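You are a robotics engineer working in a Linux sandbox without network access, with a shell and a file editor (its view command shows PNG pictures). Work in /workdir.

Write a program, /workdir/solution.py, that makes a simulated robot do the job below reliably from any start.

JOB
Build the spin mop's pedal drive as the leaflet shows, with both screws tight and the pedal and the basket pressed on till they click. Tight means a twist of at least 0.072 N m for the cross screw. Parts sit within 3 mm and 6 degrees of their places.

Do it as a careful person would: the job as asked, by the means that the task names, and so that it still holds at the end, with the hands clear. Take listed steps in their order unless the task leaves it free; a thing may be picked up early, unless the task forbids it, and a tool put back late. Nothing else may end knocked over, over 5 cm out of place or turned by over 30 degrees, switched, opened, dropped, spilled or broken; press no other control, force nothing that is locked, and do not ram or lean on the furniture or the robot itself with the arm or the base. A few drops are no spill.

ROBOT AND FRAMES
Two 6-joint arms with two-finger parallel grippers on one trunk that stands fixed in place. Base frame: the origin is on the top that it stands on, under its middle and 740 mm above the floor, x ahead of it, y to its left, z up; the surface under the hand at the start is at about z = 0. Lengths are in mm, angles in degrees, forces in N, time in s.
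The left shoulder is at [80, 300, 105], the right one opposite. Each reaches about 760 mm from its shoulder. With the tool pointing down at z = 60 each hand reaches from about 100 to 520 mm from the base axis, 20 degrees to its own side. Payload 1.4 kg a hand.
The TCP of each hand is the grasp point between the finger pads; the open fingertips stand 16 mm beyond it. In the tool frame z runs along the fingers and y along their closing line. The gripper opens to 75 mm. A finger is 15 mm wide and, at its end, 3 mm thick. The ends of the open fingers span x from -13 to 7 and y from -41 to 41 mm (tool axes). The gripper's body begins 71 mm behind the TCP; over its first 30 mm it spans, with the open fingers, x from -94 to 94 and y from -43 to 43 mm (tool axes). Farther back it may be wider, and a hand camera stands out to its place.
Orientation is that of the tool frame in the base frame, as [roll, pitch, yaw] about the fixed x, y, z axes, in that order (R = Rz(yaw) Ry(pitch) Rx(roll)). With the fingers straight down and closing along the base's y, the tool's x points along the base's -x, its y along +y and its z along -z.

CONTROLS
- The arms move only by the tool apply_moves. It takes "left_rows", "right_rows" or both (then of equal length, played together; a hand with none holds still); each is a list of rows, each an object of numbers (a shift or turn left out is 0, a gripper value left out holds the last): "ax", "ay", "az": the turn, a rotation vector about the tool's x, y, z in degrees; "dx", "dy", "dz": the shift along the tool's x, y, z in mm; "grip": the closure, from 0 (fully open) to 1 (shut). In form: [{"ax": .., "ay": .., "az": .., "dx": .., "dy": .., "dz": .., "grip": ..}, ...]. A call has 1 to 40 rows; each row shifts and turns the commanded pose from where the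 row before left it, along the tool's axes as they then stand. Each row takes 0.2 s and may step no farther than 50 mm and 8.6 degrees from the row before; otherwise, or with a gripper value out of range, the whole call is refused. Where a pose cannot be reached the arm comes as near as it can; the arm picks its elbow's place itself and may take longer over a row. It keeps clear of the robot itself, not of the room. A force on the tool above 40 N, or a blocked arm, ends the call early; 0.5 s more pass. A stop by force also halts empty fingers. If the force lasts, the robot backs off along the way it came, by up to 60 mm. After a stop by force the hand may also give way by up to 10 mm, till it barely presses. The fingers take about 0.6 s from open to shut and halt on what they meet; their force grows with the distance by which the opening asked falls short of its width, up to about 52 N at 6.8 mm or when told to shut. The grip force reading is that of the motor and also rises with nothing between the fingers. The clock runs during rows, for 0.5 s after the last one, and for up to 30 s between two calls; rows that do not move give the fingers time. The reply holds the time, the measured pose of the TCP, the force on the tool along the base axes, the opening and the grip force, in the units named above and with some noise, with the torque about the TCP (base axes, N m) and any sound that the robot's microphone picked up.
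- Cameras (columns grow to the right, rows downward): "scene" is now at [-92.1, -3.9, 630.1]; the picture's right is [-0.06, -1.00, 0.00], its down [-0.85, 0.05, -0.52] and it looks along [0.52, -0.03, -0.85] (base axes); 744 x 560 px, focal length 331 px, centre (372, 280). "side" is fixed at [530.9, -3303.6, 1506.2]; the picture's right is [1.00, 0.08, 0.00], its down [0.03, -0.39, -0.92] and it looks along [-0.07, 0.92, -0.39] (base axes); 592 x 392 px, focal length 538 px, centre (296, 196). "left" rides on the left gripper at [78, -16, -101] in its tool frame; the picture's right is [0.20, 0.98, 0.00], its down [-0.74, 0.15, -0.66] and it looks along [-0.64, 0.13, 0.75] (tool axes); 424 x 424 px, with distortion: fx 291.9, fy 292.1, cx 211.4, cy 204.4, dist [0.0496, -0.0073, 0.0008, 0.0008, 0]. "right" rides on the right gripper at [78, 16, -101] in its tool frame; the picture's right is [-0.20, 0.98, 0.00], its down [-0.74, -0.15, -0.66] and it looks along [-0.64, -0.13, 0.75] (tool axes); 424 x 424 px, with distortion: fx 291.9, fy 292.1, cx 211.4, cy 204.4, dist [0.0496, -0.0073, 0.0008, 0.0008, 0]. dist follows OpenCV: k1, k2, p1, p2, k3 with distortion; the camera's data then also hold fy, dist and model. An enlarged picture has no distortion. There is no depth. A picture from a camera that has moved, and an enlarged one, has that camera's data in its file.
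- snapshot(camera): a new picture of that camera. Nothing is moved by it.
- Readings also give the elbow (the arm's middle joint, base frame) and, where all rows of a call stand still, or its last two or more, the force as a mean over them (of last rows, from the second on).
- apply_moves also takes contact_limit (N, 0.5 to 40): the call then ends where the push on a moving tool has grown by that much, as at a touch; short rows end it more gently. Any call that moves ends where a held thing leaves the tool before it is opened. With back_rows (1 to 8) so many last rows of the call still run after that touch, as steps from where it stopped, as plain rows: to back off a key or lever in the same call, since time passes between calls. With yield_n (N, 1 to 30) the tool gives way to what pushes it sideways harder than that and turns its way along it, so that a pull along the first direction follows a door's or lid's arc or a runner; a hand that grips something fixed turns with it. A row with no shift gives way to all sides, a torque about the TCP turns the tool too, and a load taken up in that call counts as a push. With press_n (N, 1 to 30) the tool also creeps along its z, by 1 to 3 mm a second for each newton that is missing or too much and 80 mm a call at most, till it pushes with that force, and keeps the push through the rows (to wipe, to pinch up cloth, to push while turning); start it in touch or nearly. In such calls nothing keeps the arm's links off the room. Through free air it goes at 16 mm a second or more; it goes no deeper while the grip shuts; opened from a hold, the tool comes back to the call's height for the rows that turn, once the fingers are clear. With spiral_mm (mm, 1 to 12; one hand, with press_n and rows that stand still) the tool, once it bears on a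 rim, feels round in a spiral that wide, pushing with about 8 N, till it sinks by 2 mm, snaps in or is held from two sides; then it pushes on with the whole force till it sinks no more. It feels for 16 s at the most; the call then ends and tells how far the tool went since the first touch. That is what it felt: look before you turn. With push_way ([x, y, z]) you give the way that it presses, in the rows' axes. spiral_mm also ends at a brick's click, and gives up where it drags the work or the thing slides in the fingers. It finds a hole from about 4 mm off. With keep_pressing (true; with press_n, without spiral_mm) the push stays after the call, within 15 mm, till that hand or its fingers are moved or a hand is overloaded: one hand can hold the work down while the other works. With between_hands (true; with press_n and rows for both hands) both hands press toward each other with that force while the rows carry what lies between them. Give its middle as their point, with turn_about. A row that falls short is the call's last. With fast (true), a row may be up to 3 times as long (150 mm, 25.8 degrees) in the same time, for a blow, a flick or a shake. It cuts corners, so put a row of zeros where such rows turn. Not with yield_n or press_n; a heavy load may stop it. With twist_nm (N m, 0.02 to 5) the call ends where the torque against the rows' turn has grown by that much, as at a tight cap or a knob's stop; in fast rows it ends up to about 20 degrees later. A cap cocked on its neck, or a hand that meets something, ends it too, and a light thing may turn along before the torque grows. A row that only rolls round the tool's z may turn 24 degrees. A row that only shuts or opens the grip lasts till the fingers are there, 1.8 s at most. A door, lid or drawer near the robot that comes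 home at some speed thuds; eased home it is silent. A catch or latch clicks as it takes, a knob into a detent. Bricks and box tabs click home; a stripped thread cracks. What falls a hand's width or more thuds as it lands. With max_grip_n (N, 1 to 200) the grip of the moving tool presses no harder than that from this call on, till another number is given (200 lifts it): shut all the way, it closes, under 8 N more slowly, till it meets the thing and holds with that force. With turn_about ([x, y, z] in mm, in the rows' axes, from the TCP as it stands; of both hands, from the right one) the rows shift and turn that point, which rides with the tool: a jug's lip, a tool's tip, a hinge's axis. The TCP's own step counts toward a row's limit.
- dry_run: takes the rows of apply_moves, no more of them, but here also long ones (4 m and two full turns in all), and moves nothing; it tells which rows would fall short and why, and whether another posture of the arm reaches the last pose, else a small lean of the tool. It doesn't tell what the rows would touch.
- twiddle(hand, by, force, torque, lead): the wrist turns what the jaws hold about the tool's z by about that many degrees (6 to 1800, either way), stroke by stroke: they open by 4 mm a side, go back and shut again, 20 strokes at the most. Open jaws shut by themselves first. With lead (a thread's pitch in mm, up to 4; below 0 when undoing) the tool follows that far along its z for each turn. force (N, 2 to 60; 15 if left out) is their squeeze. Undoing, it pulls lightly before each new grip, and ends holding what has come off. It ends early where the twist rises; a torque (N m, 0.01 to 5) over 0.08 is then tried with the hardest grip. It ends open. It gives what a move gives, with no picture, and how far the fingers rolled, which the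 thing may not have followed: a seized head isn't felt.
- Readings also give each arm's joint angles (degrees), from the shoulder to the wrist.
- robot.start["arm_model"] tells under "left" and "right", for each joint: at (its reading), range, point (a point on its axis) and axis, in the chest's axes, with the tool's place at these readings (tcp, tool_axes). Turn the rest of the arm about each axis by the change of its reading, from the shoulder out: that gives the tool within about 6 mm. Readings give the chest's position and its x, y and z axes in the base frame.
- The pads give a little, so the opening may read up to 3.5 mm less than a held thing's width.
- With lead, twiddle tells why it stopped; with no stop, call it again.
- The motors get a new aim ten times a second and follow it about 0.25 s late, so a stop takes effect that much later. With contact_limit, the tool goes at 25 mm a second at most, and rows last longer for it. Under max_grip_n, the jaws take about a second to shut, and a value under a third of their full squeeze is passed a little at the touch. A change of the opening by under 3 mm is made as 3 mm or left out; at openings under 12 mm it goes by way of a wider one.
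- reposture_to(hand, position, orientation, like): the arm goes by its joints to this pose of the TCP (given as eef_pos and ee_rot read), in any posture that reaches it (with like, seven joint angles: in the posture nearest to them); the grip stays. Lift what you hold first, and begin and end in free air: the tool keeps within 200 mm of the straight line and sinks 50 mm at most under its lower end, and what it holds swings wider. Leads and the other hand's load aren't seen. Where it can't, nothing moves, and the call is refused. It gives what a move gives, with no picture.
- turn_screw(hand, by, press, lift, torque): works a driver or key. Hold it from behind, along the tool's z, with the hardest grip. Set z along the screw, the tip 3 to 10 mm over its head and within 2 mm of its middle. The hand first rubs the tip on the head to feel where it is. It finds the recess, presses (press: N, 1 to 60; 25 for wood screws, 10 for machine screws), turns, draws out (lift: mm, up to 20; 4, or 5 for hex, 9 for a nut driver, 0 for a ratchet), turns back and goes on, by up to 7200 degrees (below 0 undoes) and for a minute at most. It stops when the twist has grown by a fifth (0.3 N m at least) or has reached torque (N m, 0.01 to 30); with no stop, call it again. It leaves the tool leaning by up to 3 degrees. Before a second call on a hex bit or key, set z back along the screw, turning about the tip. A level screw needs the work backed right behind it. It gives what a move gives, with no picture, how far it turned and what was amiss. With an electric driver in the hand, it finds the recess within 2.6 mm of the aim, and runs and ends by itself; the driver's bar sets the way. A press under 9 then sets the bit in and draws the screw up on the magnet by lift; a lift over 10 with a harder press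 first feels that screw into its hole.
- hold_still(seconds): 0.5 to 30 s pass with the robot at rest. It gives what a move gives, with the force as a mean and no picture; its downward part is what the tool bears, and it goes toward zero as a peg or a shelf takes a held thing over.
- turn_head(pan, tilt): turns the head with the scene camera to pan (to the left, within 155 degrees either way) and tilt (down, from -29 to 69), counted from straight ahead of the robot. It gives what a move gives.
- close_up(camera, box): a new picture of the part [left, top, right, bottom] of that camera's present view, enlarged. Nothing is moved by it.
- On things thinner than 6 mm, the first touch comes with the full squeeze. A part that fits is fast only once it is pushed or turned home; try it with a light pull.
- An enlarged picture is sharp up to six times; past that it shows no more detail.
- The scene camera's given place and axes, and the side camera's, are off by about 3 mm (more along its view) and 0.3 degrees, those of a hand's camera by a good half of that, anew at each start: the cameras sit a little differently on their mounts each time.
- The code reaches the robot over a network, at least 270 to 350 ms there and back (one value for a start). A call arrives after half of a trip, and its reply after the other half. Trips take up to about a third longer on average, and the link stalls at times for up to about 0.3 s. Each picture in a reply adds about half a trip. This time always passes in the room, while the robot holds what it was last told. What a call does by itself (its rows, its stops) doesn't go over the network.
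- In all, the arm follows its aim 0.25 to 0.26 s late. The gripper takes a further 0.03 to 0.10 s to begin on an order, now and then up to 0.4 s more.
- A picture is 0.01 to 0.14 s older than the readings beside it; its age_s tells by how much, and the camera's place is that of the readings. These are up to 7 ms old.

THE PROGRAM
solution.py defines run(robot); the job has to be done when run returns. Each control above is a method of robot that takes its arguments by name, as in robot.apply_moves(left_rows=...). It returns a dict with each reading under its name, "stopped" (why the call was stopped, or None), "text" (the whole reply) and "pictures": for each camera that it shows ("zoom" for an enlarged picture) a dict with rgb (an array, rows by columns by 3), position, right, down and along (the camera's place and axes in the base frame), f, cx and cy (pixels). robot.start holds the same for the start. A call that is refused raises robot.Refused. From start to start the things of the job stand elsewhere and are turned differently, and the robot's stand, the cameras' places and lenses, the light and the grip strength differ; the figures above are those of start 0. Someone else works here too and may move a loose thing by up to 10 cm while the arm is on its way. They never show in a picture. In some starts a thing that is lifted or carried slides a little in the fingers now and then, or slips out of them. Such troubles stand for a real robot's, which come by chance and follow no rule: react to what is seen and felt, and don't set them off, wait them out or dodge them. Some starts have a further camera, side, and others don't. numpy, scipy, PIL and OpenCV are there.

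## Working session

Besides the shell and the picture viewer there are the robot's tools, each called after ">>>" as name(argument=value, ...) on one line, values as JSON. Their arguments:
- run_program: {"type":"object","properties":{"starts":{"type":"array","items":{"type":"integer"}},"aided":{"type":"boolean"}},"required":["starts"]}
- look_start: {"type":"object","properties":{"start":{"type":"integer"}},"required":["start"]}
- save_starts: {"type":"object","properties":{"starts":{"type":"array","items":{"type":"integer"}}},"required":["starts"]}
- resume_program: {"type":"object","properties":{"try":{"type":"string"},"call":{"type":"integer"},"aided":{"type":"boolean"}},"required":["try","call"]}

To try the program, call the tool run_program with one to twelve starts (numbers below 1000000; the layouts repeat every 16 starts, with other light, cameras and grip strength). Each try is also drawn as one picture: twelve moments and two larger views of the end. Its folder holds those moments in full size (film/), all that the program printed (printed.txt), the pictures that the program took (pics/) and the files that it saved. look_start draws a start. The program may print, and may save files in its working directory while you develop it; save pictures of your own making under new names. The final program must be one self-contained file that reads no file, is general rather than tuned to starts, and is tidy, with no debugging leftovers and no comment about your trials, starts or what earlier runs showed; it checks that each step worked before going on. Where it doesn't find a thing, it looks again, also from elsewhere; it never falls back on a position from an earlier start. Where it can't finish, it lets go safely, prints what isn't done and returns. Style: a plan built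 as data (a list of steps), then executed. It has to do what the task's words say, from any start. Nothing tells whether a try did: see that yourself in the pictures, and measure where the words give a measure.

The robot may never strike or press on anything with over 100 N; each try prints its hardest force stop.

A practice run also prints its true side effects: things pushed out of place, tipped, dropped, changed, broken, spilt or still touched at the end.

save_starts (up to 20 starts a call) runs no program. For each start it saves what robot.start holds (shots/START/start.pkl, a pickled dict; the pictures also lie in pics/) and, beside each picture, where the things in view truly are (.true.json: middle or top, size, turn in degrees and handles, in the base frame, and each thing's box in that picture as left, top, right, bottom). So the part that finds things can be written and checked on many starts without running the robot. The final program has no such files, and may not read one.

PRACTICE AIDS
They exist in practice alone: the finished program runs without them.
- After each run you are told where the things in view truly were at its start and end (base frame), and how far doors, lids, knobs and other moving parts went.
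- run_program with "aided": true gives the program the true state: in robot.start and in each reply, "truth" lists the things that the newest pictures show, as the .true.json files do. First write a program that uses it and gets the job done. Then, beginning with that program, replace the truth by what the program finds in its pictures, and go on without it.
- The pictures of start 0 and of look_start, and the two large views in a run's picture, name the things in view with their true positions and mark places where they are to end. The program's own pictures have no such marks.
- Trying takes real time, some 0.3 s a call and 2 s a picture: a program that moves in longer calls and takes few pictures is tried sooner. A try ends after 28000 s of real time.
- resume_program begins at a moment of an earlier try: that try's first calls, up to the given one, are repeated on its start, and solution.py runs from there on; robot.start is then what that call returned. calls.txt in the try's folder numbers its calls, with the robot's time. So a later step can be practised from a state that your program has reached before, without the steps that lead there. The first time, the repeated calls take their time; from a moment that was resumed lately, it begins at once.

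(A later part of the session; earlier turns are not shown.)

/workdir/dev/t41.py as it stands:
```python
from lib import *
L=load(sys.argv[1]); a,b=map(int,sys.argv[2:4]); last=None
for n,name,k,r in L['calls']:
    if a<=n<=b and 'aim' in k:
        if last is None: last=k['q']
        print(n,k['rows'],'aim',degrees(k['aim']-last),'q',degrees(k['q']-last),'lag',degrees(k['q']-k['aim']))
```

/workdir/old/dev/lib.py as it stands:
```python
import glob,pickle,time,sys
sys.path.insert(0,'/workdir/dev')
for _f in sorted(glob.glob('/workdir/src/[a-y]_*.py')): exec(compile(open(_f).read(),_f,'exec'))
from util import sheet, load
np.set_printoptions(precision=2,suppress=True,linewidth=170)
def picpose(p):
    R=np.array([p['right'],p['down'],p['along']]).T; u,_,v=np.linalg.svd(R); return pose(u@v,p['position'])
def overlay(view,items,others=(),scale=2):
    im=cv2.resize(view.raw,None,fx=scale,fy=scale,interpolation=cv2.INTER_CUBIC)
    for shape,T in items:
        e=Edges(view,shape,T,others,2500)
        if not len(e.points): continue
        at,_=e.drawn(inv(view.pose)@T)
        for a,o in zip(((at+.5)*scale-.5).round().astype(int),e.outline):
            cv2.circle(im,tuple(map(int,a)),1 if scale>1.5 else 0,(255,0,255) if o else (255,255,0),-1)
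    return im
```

View /workdir/pics/a.png

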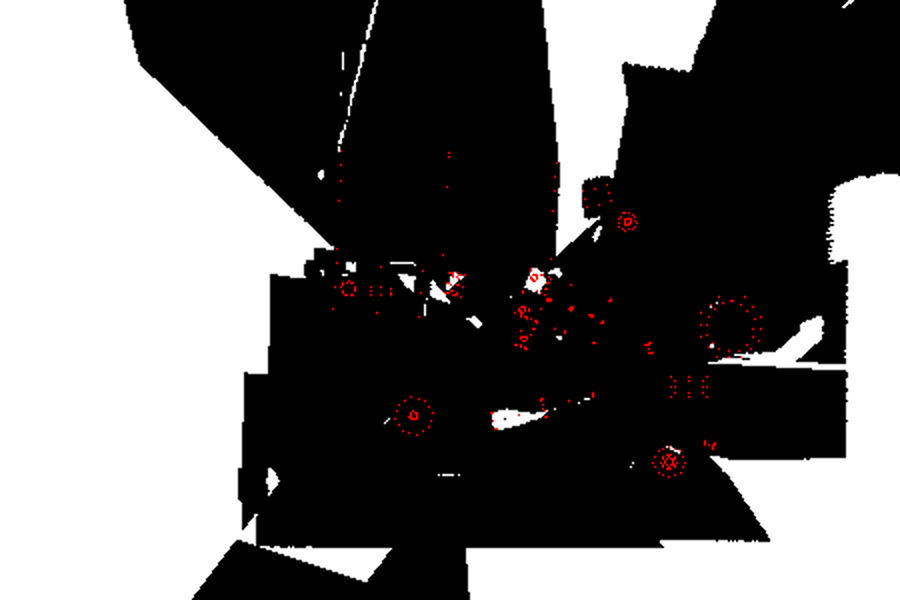

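```bash
cd /workdir/dev; python t41.py 042_start22 179 213 | cut -c1-170; for r in 19 22 23 24; do grep -o "settled after [0-9]*" ../runs/042_start$r/log.txt | awk '{printf "%s ",$3}' | cut -c1-120; echo; done
```

```text
179 9 aim [-0.42  2.12  0.87 -1.75 -1.26 -0.02] q [0. 0. 0. 0. 0. 0.] lag [ 0.42 -2.12 -0.87  1.75  1.26  0.02]
181 7 aim [-0.05  0.81  0.8  -0.59 -4.46 -0.06] q [ 0.04  0.38  0.09 -0.66 -3.41  0.15] lag [ 0.09 -0.43 -0.71 -0.08  1.05  0.21]
182 7 aim [-0.01  0.45  0.89 -0.51 -4.3   0.08] q [ 0.05  0.48  0.75 -0.86 -3.67  0.19] lag [ 0.06  0.03 -0.14 -0.35  0.63  0.11]
183 7 aim [-0.    0.55  0.76 -1.03 -4.58  0.13] q [-0.    0.46  0.77 -1.49 -4.02  0.34] lag [-0.   -0.1   0.01 -0.46  0.56  0.21]
184 7 aim [-0.05  0.53  0.78 -0.88 -4.42  0.02] q [-0.15  0.45  0.84 -0.96 -3.95 -0.19] lag [-0.1  -0.09  0.06 -0.08  0.47 -0.21]
185 7 aim [-0.2   0.52  0.85 -0.74 -3.93 -0.25] q [-0.27  0.48  0.91 -1.16 -3.7   0.02] lag [-0.06 -0.04  0.06 -0.42  0.22  0.27]
186 7 aim [-0.31  0.56  0.93 -0.77 -3.41 -0.04] q [-0.32  0.47  0.93 -1.33 -2.96  0.25] lag [-0.01 -0.09  0.01 -0.57  0.46  0.29]
187 7 aim [-0.37  0.54  0.95 -0.66 -3.24  0.18] q [-0.32  0.44  0.93 -0.89 -2.92  0.4 ] lag [ 0.05 -0.1  -0.02 -0.22  0.32  0.22]
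188 7 aim [-0.37  0.52  0.94 -0.51 -3.16  0.34] q [-0.44  0.53  0.86 -0.7  -2.7   0.39] lag [-0.07  0.02 -0.09 -0.19  0.46  0.05]
189 7 aim [-0.49  0.61  0.87 -1.54 -2.92  0.32] q [-0.56  0.55  0.91 -1.28 -2.33  0.53] lag [-0.07 -0.06  0.04  0.27  0.58  0.21]
190 7 aim [-0.61  0.63  0.92 -0.05 -3.22  0.47] q [-0.65  0.63  0.87 -0.75 -2.72  0.69] lag [-0.04  0.   -0.05 -0.7   0.5   0.22]
191 7 aim [-0.7   0.71  0.88 -1.   -2.32  0.63] q [-0.84  0.83  0.87 -1.1  -1.72  0.73] lag [-0.14  0.12 -0.02 -0.09  0.6   0.1 ]
192 7 aim [-0.89  0.9   0.88  0.28 -2.18  0.66] q [-0.93  0.9   0.78 -0.45 -1.77  0.77] lag [-0.04 -0.01 -0.1  -0.73  0.41  0.1 ]
193 3 aim [-0.98  2.27  0.79 -0.59 -1.91  0.32] q [-0.93  1.59  0.88 -0.39 -1.76  0.69] lag [ 0.05 -0.68  0.08  0.2   0.14  0.38]
194 3 aim [-0.98  3.19  0.74 -0.62 -1.91  0.35] q [-1.03  2.92  0.75 -0.4  -1.67  0.69] lag [-0.05 -0.27  0.    0.22  0.24  0.34]
195 3 aim [-0.93  4.12  0.81 -0.61 -1.96  0.35] q [-0.95  3.34  0.63 -0.48 -1.75  0.61] lag [-0.02 -0.78 -0.18  0.13  0.21  0.25]
196 3 aim [-0.97  4.94  0.87 -0.57 -1.92  0.4 ] q [-0.92  3.66  0.27 -0.09 -1.82  0.56] lag [ 0.05 -1.28 -0.59  0.48  0.1   0.16]
197 3 aim [-0.99  5.72  0.97 -0.69 -1.88  0.42] q [-0.83  3.95 -0.04  0.22 -1.81  0.55] lag [ 0.15 -1.78 -1.    0.91  0.07  0.13]
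198 3 aim [-0.99  1.94  0.97 -0.69 -1.88  0.42] q [-0.83  2.6   0.74 -0.49 -1.84  0.54] lag [ 0.15  0.66 -0.22  0.2   0.04  0.12]
199 3 aim [-0.99  1.15  0.97 -0.69 -1.88  0.42] q [-0.99  2.14  0.71 -0.42 -1.7   0.62] lag [-0.01  0.99 -0.25  0.27  0.19  0.2 ]
200 3 aim [-0.99  0.95  0.97 -0.69 -1.88  0.42] q [-1.05  2.18  0.67 -0.35 -1.76  0.67] lag [-0.06  1.24 -0.29  0.33  0.12  0.25]
201 3 aim [-0.99  0.75  0.97 -0.69 -1.88  0.42] q [-1.03  1.85  0.75 -0.38 -1.76  0.68] lag [-0.04  1.1  -0.22  0.31  0.12  0.25]
203 4 aim [ 0.74  4.46 -1.77  2.12 -4.37 -0.57] q [ 0.33  4.11 -1.27  1.63 -3.71 -0.08] lag [-0.41 -0.35  0.5  -0.49  0.66  0.5 ]
205 7 aim [ 0.34  3.75 -1.3   1.76 -3.44 -0.19] q [ 0.18  4.14 -1.37  1.68 -2.86 -0.15] lag [-0.16  0.39 -0.08 -0.07  0.57  0.04]
206 7 aim [ 0.19  3.78 -1.4   1.81 -3.42 -0.25] q [ 0.1   4.15 -1.36  1.66 -2.86 -0.07] lag [-0.09  0.37  0.04 -0.15  0.56  0.18]
207 7 aim [ 0.11  3.79 -1.39  1.78 -3.52 -0.18] q [ 0.04  4.22 -1.42  1.65 -2.85 -0.01] lag [-0.07  0.43 -0.03 -0.13  0.67  0.16]
208 7 aim [ 0.05  3.86 -1.45  1.78 -3.57 -0.12] q [-0.09  4.18 -1.36  1.77 -3.25  0.22] lag [-0.14  0.32  0.09 -0.01  0.31  0.34]
209 7 aim [-0.08  3.82 -1.39  1.89 -3.45  0.11] q [-0.11  4.15 -1.32  1.82 -3.04  0.23] lag [-0.03  0.33  0.07 -0.07  0.41  0.12]
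210 7 aim [-0.1   3.79 -1.35  2.64 -3.26  0.12] q [-0.33  4.17 -1.4   2.51 -2.66  0.3 ] lag [-0.23  0.38 -0.05 -0.13  0.59  0.18]
211 7 aim [-0.32  3.81 -1.43  2.53 -2.86  0.2 ] q [-0.32  4.19 -1.46  2.68 -2.52  0.28] lag [ 0.    0.38 -0.03  0.15  0.34  0.08]
212 7 aim [-0.31  3.83 -1.48  2.42 -2.97  0.17] q [-0.31  4.21 -1.44  2.08 -2.8   0.41] lag [-0.    0.38  0.05 -0.34  0.16  0.24]
213 7 aim [-0.3   3.85 -1.46  2.16 -2.99  0.31] q [-0.37  4.18 -1.43  1.6  -2.45  0.49] lag [-0.06  0.33  0.03 -0.56  0.54  0.18]
0 3 4 4 1 1 1 0 0 4 1 0 6 4 2 3 1 3 

3 12 9 

6 4 4 0 7 4 

4 6 2 1 2 1 5 7 7 2 6 3 0 3 1 4 3 4 3 1 4 3 2 1 4 1 2 1 1 2 0 2 1 4 2 1 1 1 2 13 10 3 4 5 6 9 13 7 4 7 13 13 3 0 2 3 7 2
```

```bash
cd /workdir && ls src dev | head -120 && wc -l src/*.py && cat src/h_arm.py
```

```text
dev:
ba.py
bp.py
build.py
c.py
cal.pkl
cal.py
d1.txt
d2.txt
dry.py
e1.py
e2.py
e3.py
e4.py
e5.py
e6.py
fr.py
geo.py
hook.py
kc.py
kc2.py
kin0.py
lg.sh
lib.py
m1.py
m10.py
m11.py
m12.py
m13.py
m14.py
m15.py
m2.py
m3.py
m4.py
m5.py
m6.py
m7.py
m8.py
m9.py
mem.py
parts.pkl
parts.py
parts2.pkl
parts2.py
parts3.pkl
parts3.py
plan.py
poses.pkl
poses2.pkl
rt.py
s1.py
s2.py
s3.py
s4.py
s5.py
s6.py
s7.py
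s8.py
simtest.py
sub.py
t1.py
t10.py
t11.py
t12.py
t13.py
t14.py
t15.py
t16.py
t17.py
t18.py
t19.py
t2.py
t20.py
t22.py
t23.py
t24.py
t25.py
t26.py
t3.py
t30.py
t31.py
t32.py
t33.py
t34.py
t35.py
t36.py
t37.py
t4.py
t40.py
t41.py
t42.py
t43.py
t44.py
t45.py
t46.py
t47.py
t48.py
t5.py
t6.py
t7.py
t8.py
t9.py
tr.py
util.py
v.py

src:
a_base.py
b_kin.py
c_shape.py
d_parts.py
e_see.py
f_body.py
g_model.py
h_arm.py
i_bench.py
j_move.py
k_hand.py
l_hand.py
m_job.py
   113 src/a_base.py
    58 src/b_kin.py
   126 src/c_shape.py
   216 src/d_parts.py
   297 src/e_see.py
    94 src/f_body.py
   103 src/g_model.py
   209 src/h_arm.py
   296 src/i_bench.py
   153 src/j_move.py
   123 src/k_hand.py
   163 src/l_hand.py
   262 src/m_job.py
   210 src/n_screw.py
    79 src/o_work.py
    32 src/y_plan.py
    11 src/z_run.py
  2545 total
# ---------------------------------------------------------------- moving an arm

class Arm:
    """One arm. 'q' is what its joints read, 'goal' what they should and 'aim' what they were last told; poses are
    true ones, by the calibration. The joints stick: each stops short by a lag, which is learnt for both directions and added to the next order.
    'station' holds the postures in which it works while the other arm moves; without one it is folded up for that."""
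    STIFFNESS = 1000 * np.array([80, 80, 80, 10, 10, 10.0])
    LAG = radians([[-0.22, -0.43, -0.3, -0.19, -0.37, -0.28], [0.22, 0.65, 0.35, 0.21, 0.33, 0.3]])

    def __init__(self, robot, hand, model):
        self.robot, self.hand, self.model = robot, hand, model
        self.lag, self.creep = self.LAG.copy(), self.LAG - self.LAG.mean(0)
        self.q, self.aim, self.goal, self.slack = None, None, None, np.zeros(6)
        self.load, self.grasp, self.squeeze, self.station = None, None, None, None
        self.read(robot.start)

    def read(self, reply):
        q = solve_joints(foot_of(self.hand), read_pose(reply, self.hand))
        if self.q is not None:
            self.slack = np.clip(self.slack - (q - self.q) / radians(0.13), -1, 1)
        self.q, self.width, self.reply = q, reply[self.hand + "_width"], reply
        if self.load and "click" in reply["text"]:
            self.load.clicked = True

    @property
    def frames(self):
        return self.model.frames(self.hand, self.q, self.slack)

    @property
    def pose(self):
        return self.frames[-1]

    @property
    def force(self):
        return np.array(self.reply[self.hand + "_contact_force"])

    def twist(self, point):
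        """The torque on the tool, in N m, about the vertical through a point."""
        return self.reply[self.hand + "_wrist_torque"][2] + np.cross(self.pose[:3, 3] - point, self.force)[2] / 1000

    def joints_for(self, T):
        """What the joints read when the tool has gone from here to the poses T."""
        true = solve_joints(self.model.foot(self.hand), T)
        travel = true - self.q - self.model.offsets(self.hand, self.slack)
        return true - self.model.offsets(self.hand, np.clip(self.slack - travel / radians(0.03), -1, 1))

    def levers(self, point, frames=None):
        """How a point that rides with the tool moves with each joint."""
        return np.array([np.cross(F[:3, axis], point - F[:3, 3]) for F, axis in zip(frames or self.frames, AXES)]).T

    def anchor(self):
        """Tells the arm to be where it is, so that the aim is known."""
        self.aim, place = self.q, {key: self.reply[f"{self.hand}_{name}"] for key, name in (("position", "eef_pos"), ("orientation", "ee_rot"))}
        self.read(self.robot.reposture_to(hand=self.hand, **place))

    def send(self, aims, width=None, **options):
        """Plays rows through these aims of the joints. Tells whether all of them ran."""
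        if self.aim is None:
            self.anchor()
        poses = chain(foot_of(self.hand), np.r_[[self.aim], aims])[-1]
        steps = to_twist(inv(poses[:-1]) @ poses[1:]) * [1, 1, 1, 180 / pi, 180 / pi, 180 / pi]
        long = np.flatnonzero((norm(steps[:, :3], axis=1) > 49.5) | (norm(steps[:, 3:], axis=1) > 8.5))
        if len(long):
            return self.send(np.insert(aims, long, (np.r_[[self.aim], aims][long] + aims[long]) / 2, axis=0), width, **options)
        rows = [dict(zip(("dx", "dy", "dz", "ax", "ay", "az"), step)) for step in steps.tolist()]
        if width is not None:
            rows = [dict(row, grip=float(np.clip(1 - width / 75, 0, 1))) for row in rows]
        for first in range(0, len(rows), 40):
            self.read(self.robot.apply_moves(**{self.hand + "_rows": rows[first:first + 40]}, **options))
            if self.reply["stopped"] or any("out of reach" in key for key in self.reply):
                self.aim = None
                return False
        self.aim = aims[-1]
        return True

    def glide(self, aim, rows):
        if self.aim is None:
            self.anchor()
        return self.send(np.linspace(self.aim, aim, rows + 1)[1:])

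    def led(self, path):
        """The aims that make the joints follow a path; a joint that is to stay keeps its aim."""
        travel = np.diff(np.r_[[self.q], path], axis=0)
        ahead = np.cumsum(travel[::-1], axis=0)[::-1]
        way = np.tanh(np.where(np.abs(travel) > radians(0.1), travel, ahead[0]) / radians(0.06))
        aims = path - self.lag.mean(0) + way * (self.lag[1] - self.lag[0]) / 2
        return aims if self.aim is None else np.where(travel.any(0), aims, self.aim)

    def relax(self):
        """Stops pushing, by aiming each joint at where it is."""
        self.send(self.q[None] - self.lag.mean(0))

    def follow(self, path, width=None, free=True):
        """Moves along a path of joint readings. In free air the lags are learnt from where it ends."""
        if leeway(path).min() < 0:
            raise Trouble(f"the {self.hand} hand cannot reach that far")
        self.goal, last = path[-1], path[-1] - np.r_[[self.q], path][max(len(path) - 3, 0)]
        if not self.send(self.led(path), width):
            raise Trouble(f"the {self.hand} arm was stopped: {self.reply['stopped'] or 'out of reach'}")
        self.learn(last * free)

    def learn(self, last):
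        """Learns the lags of the joints that have just moved by 'last' in free air.
        A large surprise comes from a load or a drift of the aim, and so holds for both directions."""
        side = (last < 0).astype(int), np.arange(6)
        surprise = (np.abs(last) > radians(0.1)) * np.clip(self.q - self.aim - self.lag[side], -0.02, 0.02)
        usual = np.clip(surprise, -0.006, 0.006)
        self.lag[side] += 0.2 * usual
        self.lag += surprise - 0.85 * usual

    def refresh(self):
        """Forgets the aim and the lags, which loads and contacts have shifted."""
        self.aim, self.lag = None, self.LAG.copy()

    def between(self, A, B, step):
        """Poses on the straight way from A to B, at most 'step' mm apart and closer at the end."""
        twist = to_twist(inv(A) @ B)
        n = int(max(norm(twist[:3]), 250 * norm(twist[3:])) / step) + 1
        return np.array([A @ from_twist(twist * k / n) for k in [*range(1, n), n - 0.4, n - 0.1, n]])

    def line(self, T, step=15, width=None, free=True):
        self.follow(self.joints_for(self.between(self.pose, T, step)), width, free)

    def lifted(self, T, height):
        """The posture from which the shoulder alone lets the tool down by this much, to the pose T."""
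        q = self.joints_for(T)
        return q - np.eye(6)[1] * height / norm(T[:2, 3] - self.model.frames(self.hand, q)[1][:2, 3])

    def hover(self, T, height, step=8):
        """Goes to where the shoulder alone lets the tool down to the pose T, by about this height."""
        self.line(self.model.frames(self.hand, self.lifted(T, height), self.slack)[-1], step)
        if self.pose[2, 3] < T[2, 3] + height - 3:
            self.rise(T[2, 3] + height - self.pose[2, 3])

    def trimmed(self, T, point, radius):
        """The posture, reached by shoulder and wrist alone, that has a point of the tool where the pose T has it and is
        turned alike about the vertical; and how far each joint's share of the way moves things within this radius."""
        q = self.q.copy()
        for _ in range(3):
            frames = self.model.frames(self.hand, q, self.slack)
            here = carry(frames[-1], point)
            levers = np.r_[self.levers(here, frames), [[radius * F[2, axis] for F, axis in zip(frames, AXES)]]]
            miss = np.r_[carry(T, point) - here, radius * yaw_of(T @ inv(frames[-1]))]
            joints = [1, 3, 4, 5] if abs(levers[3, 5]) > 20 else max([1, 3, 4], [1, 3, 5], key=lambda j: abs(np.linalg.det(levers[:3, j])))
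            q[joints] += np.linalg.solve(levers[:len(joints), joints], miss[:len(joints)])
        return q, np.abs(q - self.q) * norm(levers, axis=0)

    def settle(self, T, point, radius=0.0, within=0.5):
        """Moves the wrist till the shoulder alone would let a point of the tool down to where the pose T has it.
        Small steps would only make a joint stick and jump, so one that is off backs away and creeps up anew."""
        for tries in range(14):
            self.goal, misses = self.trimmed(T, point, radius)
            off = (misses > within + 0.03 * tries) & (np.arange(6) > 2)
            if not off.any():
                break
            side = (self.levers(carry(self.pose, point))[2] > 0).astype(int), np.arange(6)
            before, aim = self.q, np.where(off, self.goal - self.creep[side], self.q) - self.lag.mean(0)
            self.send(aim + np.outer([1, 1, 0.7, 0.45, 0.25, 0.1, 0], radians(1.2) * off * (2 * side[0] - 1)))
            self.creep[side] += 0.3 * off * np.clip(self.q - self.goal, -0.01, 0.01)
            self.learn((self.q - before) * ~off * (np.abs(self.q - before) > radians(0.3)))
        say('settled after', tries)

    def sink(self, T, point, patience=1.5):
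        """Lets a point of the tool down by the shoulder alone, to the height that the pose T has it at, or till the
        shoulder has fallen behind by 'patience' degrees. Gives how far it has stayed above that height."""
        behind, shoulder = 0.0, self.q[1] - self.lag[0, 1] - radians(0.2)
        for _ in range(60):
            here = carry(self.pose, point)
            above, lever = here[2] - carry(T, point)[2], -self.levers(here)[2, 1]
            if above < 0.8 or behind > radians(patience):
                break
            step = np.clip(0.7 * above / lever, radians(0.25), radians(0.6 + 100 / lever))
            aim = self.goal + np.clip(0.5 * (self.goal - self.q), -0.003, 0.003) - self.lag.mean(0)
            aim[1] = shoulder = shoulder + step
            if not self.glide(aim, 3):
                break
            moved = (here[2] - carry(self.pose, point)[2]) / lever
            behind = 0.0 if moved > 0.6 * step else behind + step - moved
        return carry(self.pose, point)[2] - carry(T, point)[2]

    def push(self, posture, point, force):
        """Aims so far beyond a posture that the tool, held up there, pushes down at this point of it and does not lean."""
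        frames = self.model.frames(self.hand, posture, self.slack)
        aim = posture - self.lag.mean(0) - force * self.levers(carry(frames[-1], point), frames)[2] / self.STIFFNESS
        if leeway(aim) < 0 or not self.glide(aim, 4):
            raise Trouble(f"the {self.hand} arm cannot push there")

    def rise(self, height):
        """Lifts the tool by the shoulder alone."""
        goal = self.pose[2, 3] + height
        for _ in range(4):
            angle = (goal - self.pose[2, 3]) / norm(self.levers(self.pose[:3, 3])[:, 1])
            self.follow(self.q - np.outer([0.4, 0.8, 1], np.eye(6)[1] * angle))
            if self.pose[2, 3] > goal - 1.5:
                return

    @property
    def grips(self):
        """Whether the shut fingers stand as far apart as they should on the thing."""
        return -3.6 < self.width - self.grasp.width < 1.5

    def set_fingers(self, width, squeeze=None):
        options = {} if squeeze in (None, self.squeeze) else {"max_grip_n": squeeze}
        self.squeeze = squeeze or self.squeeze
        if self.aim is None:
            self.anchor()
        self.send(self.aim[None], width, **options)
```

```bash
cd /workdir && cat src/n_screw.py && cat dev/m3.py
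```

```text
# ---------------------------------------------------------------- the screws

SCREW_HOME = COVER_TOP - SCREW_SHANK
FINGERTIP = np.array([PAD_X, 0, TIP])


def twirling(swing):
    """The grasp that turns a standing screw by its head, through so many degrees either way."""
    return Grasp((0, 0, SCREW_SHANK), 0, 9.2, (0,), (0,), force=15, swings=tuple(np.linspace(swing, -swing, 5)))


class Fitter(Builder):
    """Runs the screws down with the fingers and tightens them with the screwdriver. The assembly stands free, so
    a screw that can go no further turns it along; pressed down by the screwdriver, that takes about twice the twist asked for."""
    PITCH, RECESS, TIGHT = 0.8, 2.5, 0.13

    def follow_turn(self, camera, screw):
        """Finds the assembly anew, which may have turned along with a screw, and gives that clockwise turn."""
        cover, about = screw.root, pose(at=screw.middle)
        before = cover.kind.resting(cover.pose)
        view = self.picture(camera, cover.middle, cover.kind.shape.radius + 20)
        starts = about @ spin(-radians(np.r_[0:28:2.5, -2.5])) @ inv(about) @ before
        found = self.fitted(view, cover, starts, 8, doubt([3, 3, 1.5], [0.7, 0.7, 3]))
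        if found.merit > self.GOOD and found.share > 0.12:
            cover.put(found.pose)
        return -wrap(yaw_of(cover.pose) - yaw_of(before))

    # ------------------------------------------------------------ with the fingers

    def pinch_head(self, arm, step, turned):
        """Lets the open fingers down on the cover around the screw's head, and shuts them."""
        tool = pose(turned, carry(self.things[step.host].pose, [*step.seat[:2], COVER_TOP])) @ pose(at=-FINGERTIP)
        arm.settle(tool, FINGERTIP, within=1.0)
        height = arm.sink(raised(tool, -5), FINGERTIP, 1.0) - 5
        arm.relax()
        arm.set_fingers(0, arm.grasp.force)
        say('pinch', height, carry(inv(tool) @ arm.pose, FINGERTIP) - FINGERTIP, arm.width)

    def twirl(self, arm, screw, angles, berth):
        """Turns the pinched screw clockwise through the angles, and draws it back towards its berth meanwhile.
        Near the end it turns a little at a time. Tells whether the screw is down."""
        at, start = carry(arm.pose, FINGERTIP), arm.pose
        ways = at + np.outer(angles / angles[-1], np.r_[np.clip(berth - screw.middle[:2], -3, 3), 0])
        path = arm.joints_for(pose(turn(2, -angles), ways) @ pose(at=-at) @ start)
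        feed = self.PITCH * angles[0] / (2 * pi)
        while len(path):
            rows = min(len(path), max(4, int((screw.place[2, 3] - SCREW_HOME - 1.2) / feed)))
            arm.follow(path[:rows], free=False)
            path, screw.place = path[rows:], raised(screw.place, -rows * feed)
            gap = screw.place[2, 3] - SCREW_HOME
            if gap < 0.2 or gap < 1.2 and self.follow_turn(arm.hand, screw) > radians(5):
                say('down', gap)
                return True
        return False

    def run_down(self, step):
        """Turns a standing screw with the fingertips, stroke by stroke, till its head is at the cover."""
        screw, cover = self.things[step.part], self.things[step.host]
        goals, berth = cover.kind.resting(cover.pose) @ self.seats(step), screw.middle[:2]
        hold = cheapest(self.best_hold(arm, screw, twirling(swing), np.array([1000 / swing]), goals, step.lift)
                        for arm in self.arms.values() for swing in (108, 102, 96, 84, 66, 45))
        if hold.arm is None:
            raise Trouble(f"no hand can turn {screw.name}")
        arm, swing = hold.arm, hold.grasp.swings[0]
        turns = (hold.goal @ spin(radians(np.arange(swing, -swing - 1, -6))) @ hold.tool)[:, :3, :3]

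        def above(height):
            return arm.joints_for(pose(turns, carry(cover.pose, [*step.seat[:2], COVER_TOP + height])) @ pose(at=-FINGERTIP))

        self.travel(arm, above(step.lift)[0], 20)
        arm.grasp, misses = hold.grasp, 0
        self.see(arm, cover, 8)
        while misses < 4:
            back = above(14)
            arm.follow(back[np.argmin(np.abs(back[:, 5] - arm.q[5]))::-1])
            self.follow_turn(arm.hand, screw)
            self.pinch_head(arm, step, turns[0])
            misses = 0 if arm.grips else misses + 1
            down = arm.grips and self.twirl(arm, screw, radians(6) * np.arange(1, len(turns)), berth)
            arm.relax()
            arm.set_fingers(20)
            arm.rise(10)
            arm.refresh()
            say('stroke', screw.place[2, 3] - SCREW_HOME, tru(self, arm.hand, screw))
            if down:
                self.follow_turn(arm.hand, screw)
                return arm.rise(15)
        raise Trouble(f"the fingers miss the head of {screw.name}")

    def is_down(self, step):
        """Whether the screw's head is seen close over the cover."""
        screw, cover = self.things[step.part], self.things[step.host]
        for view in self.looks_at(screw, (35, 62)):
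            starts = cover.pose @ shift(*step.seat[:2], SCREW_HOME + np.array([0, 2, 4]))
            if self.sight_rider(view, screw, starts, 3, doubt([0.3, 0.3, 2], 1)):
                say('gap', screw.place[:3, 3] - [*step.seat[:2], SCREW_HOME])
                screw.place = shift(*step.seat[:2], max(screw.place[2, 3], SCREW_HOME))
                break
        return screw.place[2, 3] < SCREW_HOME + 1.5

    # ------------------------------------------------------------ with the screwdriver

    def find_tip(self, view, driver, height=None):
        """Where the view shows the screwdriver's tip, given its height; None if it is not made out."""
        start = driver.pose if height is None else raised(driver.pose, height - driver.pose[2, 3])
        found = locate(view, bit_shape(), [start], 14, doubt([3, 3, 0.1], [3, 3, 0.1]))
        say('  bit', round(found.merit, 2), found.pose[:3, 3] - driver.pose[:3, 3])
        return found.pose[:3, 3] if found.merit > 0.5 else None

    def watch(self, arm, step, height=None):
        """Finds the screw's head and the screwdriver's tip in one picture of the other hand's camera."""
        driver, screw, camera = arm.load, self.things[step.mate], self.other(arm).hand
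        self.follow_turn(camera, screw)
        view = self.picture(camera, driver.pose[:3, 3] + 8 * UP, 55)
        self.sight_rider(view, screw, [screw.root.pose @ shift(*step.seat[:2], SCREW_HOME)], 3, doubt([1.5, 1.5, 0.1], 0.2))
        tip, grip = self.find_tip(view, driver, height), carry(driver.pose, arm.grasp.centre)
        if tip is not None:
            swing = Rotation.from_rotvec(np.cross(unit(driver.pose[:3, 3] - grip), unit(tip - grip))).as_matrix()
            driver.place = inv(arm.pose) @ pose(swing @ driver.pose[:3, :3], tip)

    def upright(self, arm, step, turned, height, aside=(0, 0)):
        """The tool's poses that have the screwdriver so turned, with its tip so high over the screw's head."""
        return pose(turned, carry(self.things[step.mate].pose, [*aside, SCREW_LENGTH + height])) @ inv(arm.load.place)

    def feel_length(self, arm, step, turned):
        """Finds how far the screwdriver reaches, by touching the cover beside the screw."""
        aside, low = (14, -10 * np.sign(step.seat[1])), SCREW_SHANK - SCREW_LENGTH
        arm.hover(self.upright(arm, step, turned, low, aside), 10)
        self.watch(arm, step)
        if arm.sink(self.upright(arm, step, turned, low - 12, aside), arm.load.place[:3, 3], 1.1) < 1:
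            raise Trouble("the screwdriver does not meet the cover")
        arm.relax()
        self.watch(arm, step, carry(self.things[step.mate].pose, [*aside, SCREW_SHANK])[2])
        arm.rise(12)

    def engage(self, arm, step, turned):
        """Sets the bit into the screw's recess."""
        driver, screw, nudge = arm.load, self.things[step.mate], np.zeros(2)
        for _ in range(8):
            arm.hover(self.upright(arm, step, turned, 0, nudge), 7)
            self.watch(arm, step)
            tip = driver.place[:3, 3]
            arm.settle(self.upright(arm, step, turned, 0, nudge), tip, within=0.6)
            arm.sink(self.upright(arm, step, turned, -self.RECESS - 2, nudge), tip, 0.7)
            arm.push(arm.q, tip, 4)
            view = self.picture(self.other(arm).hand, driver.pose[:3, 3] + 8 * UP, 55)
            seen = self.find_tip(view, driver, screw.pose[2, 3] + SCREW_LENGTH - 1.5)
            miss = carry(inv(screw.pose), driver.pose[:3, 3] if seen is None else seen)[:2]
            say('engage', miss, 'felt', carry(inv(screw.pose), driver.pose[:3, 3]) - [0, 0, SCREW_LENGTH])
            if norm(miss) < 1.5:
                return
            nudge = 0.7 * nudge - 0.3 * np.clip(miss, -2.5, 2.5)
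            arm.relax()
            arm.rise(9)
        raise Trouble(f"the bit does not find the recess of {screw.name}")

    def drive(self, arm, step, turns):
        """Turns the engaged bit through one sweep, pressing on it. Tells whether the screw is tight."""
        driver, screw = arm.load, self.things[step.mate]
        at, tip, force, spun = driver.pose[:3, 3], driver.place[:3, 3], 11, 0.0
        for posture in arm.joints_for(pose(turns, at) @ inv(driver.place)):
            arm.push(posture, tip, force)
            spun += self.follow_turn(self.other(arm).hand, screw)
            say('drive', force, degrees(spun), arm.twist(at), driver.pose[:3, 3] - at, arm.force, tru(self, self.other(arm).hand, screw))
            if spun > radians(6):
                if arm.twist(at) > self.TIGHT or force > 12:
                    return True
                force, spun = 16, radians(3)
        return False

    def tighten(self, step):
        """Tightens a screw with the screwdriver in one hand, while the other hand watches."""
        driver, screw, cover = self.things[step.part], self.things[step.mate], self.things[step.host]
        grasp = driver.kind.grasps[0]
        hold = self.fetch(driver, cover.kind.resting(cover.pose) @ self.seats(step), step.lift, grasp)
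        arm, watcher = hold.arm, self.other(hold.arm)
        turns = (hold.goal @ spin(radians(np.linspace(grasp.swings[0], grasp.swings[-1], 14))))[:, :3, :3]
        self.travel(arm, arm.joints_for(self.upright(arm, step, turns[0], step.lift)))
        arm.station = np.concatenate([arm.joints_for(self.upright(arm, step, turns[[0, 3, 6, 8, 11, 13]], h)) for h in (0, step.lift)])
        self.travel(watcher, self.vantage(watcher, (screw.middle + cover.middle) / 2 + 12 * UP, (200, 450), slants=(35, 60)), 0)
        watcher.station = watcher.q[None]
        self.see_load(arm)
        self.see(watcher, cover, 8)
        self.watch(arm, step)
        _dump(self, step.mate + ' up')
        self.feel_length(arm, step, turns[0])
        for _ in range(10):
            self.engage(arm, step, turns[0])
            tight = self.drive(arm, step, turns)
            arm.relax()
            arm.rise(step.lift if tight else 12)
            if tight:
                arm.station = watcher.station = None
                return
            arm.follow(arm.joints_for(self.upright(arm, step, turns[::-1], 11)))
        raise Trouble(f"{screw.name} does not get tight")

    def put_back(self, step):
        """Lays a tool where it was taken from."""
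        tool = self.things[step.part]
        spots = shift(*np.r_[[[0, 0]], ring(0, 0, 15, 8)].T) @ tool.home
        room = self.room_at(tool, spots)
        hold = self.fetch(tool, spots[room >= min(room.max(), 20)], 40, tool.kind.grasps[-1])
        self.lay_down(hold.arm, hold.goal)

    def is_back(self, step):
        tool = self.things[step.part]
        if tool.home is None or tool.parent:
            return not tool.parent
        return norm(tool.middle - carry(tool.home, tool.kind.shape.centre)) < 35 and tool.pose[:3, 2] @ tool.home[:3, 2] > cos(radians(20))
def rel(b,step):
    x=b.offset(step); return np.r_[x[:3],degrees(x[3:])].round(1)
def tru(b,cam,screw):
    if not _Dev.truth: return ''
    T=_Dev.truth[-1][1]; c=[t for t in T if t['name']=='gear cover']; s=[t for t in T if t['name'].startswith('cross screw') and 'driver' not in t['name'] and norm(np.array(t['centre'][:2])-screw.middle[:2])<30]
    return (s and c and round((s[0]['yaw']-c[0]['yaw'])%360)),c and c[0]['yaw'],s and s[0]['centre']
def run(robot):
    first=0
    if _BLOB: b=_restore(Worker,robot,_BLOB); first=int(_LABEL.split()[0]) if _LABEL[0].isdigit() else _FIRST
    else: b=Worker(robot,PLAN); b.get_ready()
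    b.ATTEMPTS=_ATTEMPTS
    try:
        for k,step in list(enumerate(PLAN))[first:]:
            if k in _SKIP: continue
            _dump(b,f'{k} {step.part}')
            b.perform(step)
        _dump(b,'end'); print('ALL DONE')
    except Trouble as t: print('GAVE UP at',k,t); say('GAVE UP',t)
    b.wind_up()
_ATTEMPTS=3; _SKIP=(); _FIRST=0
```

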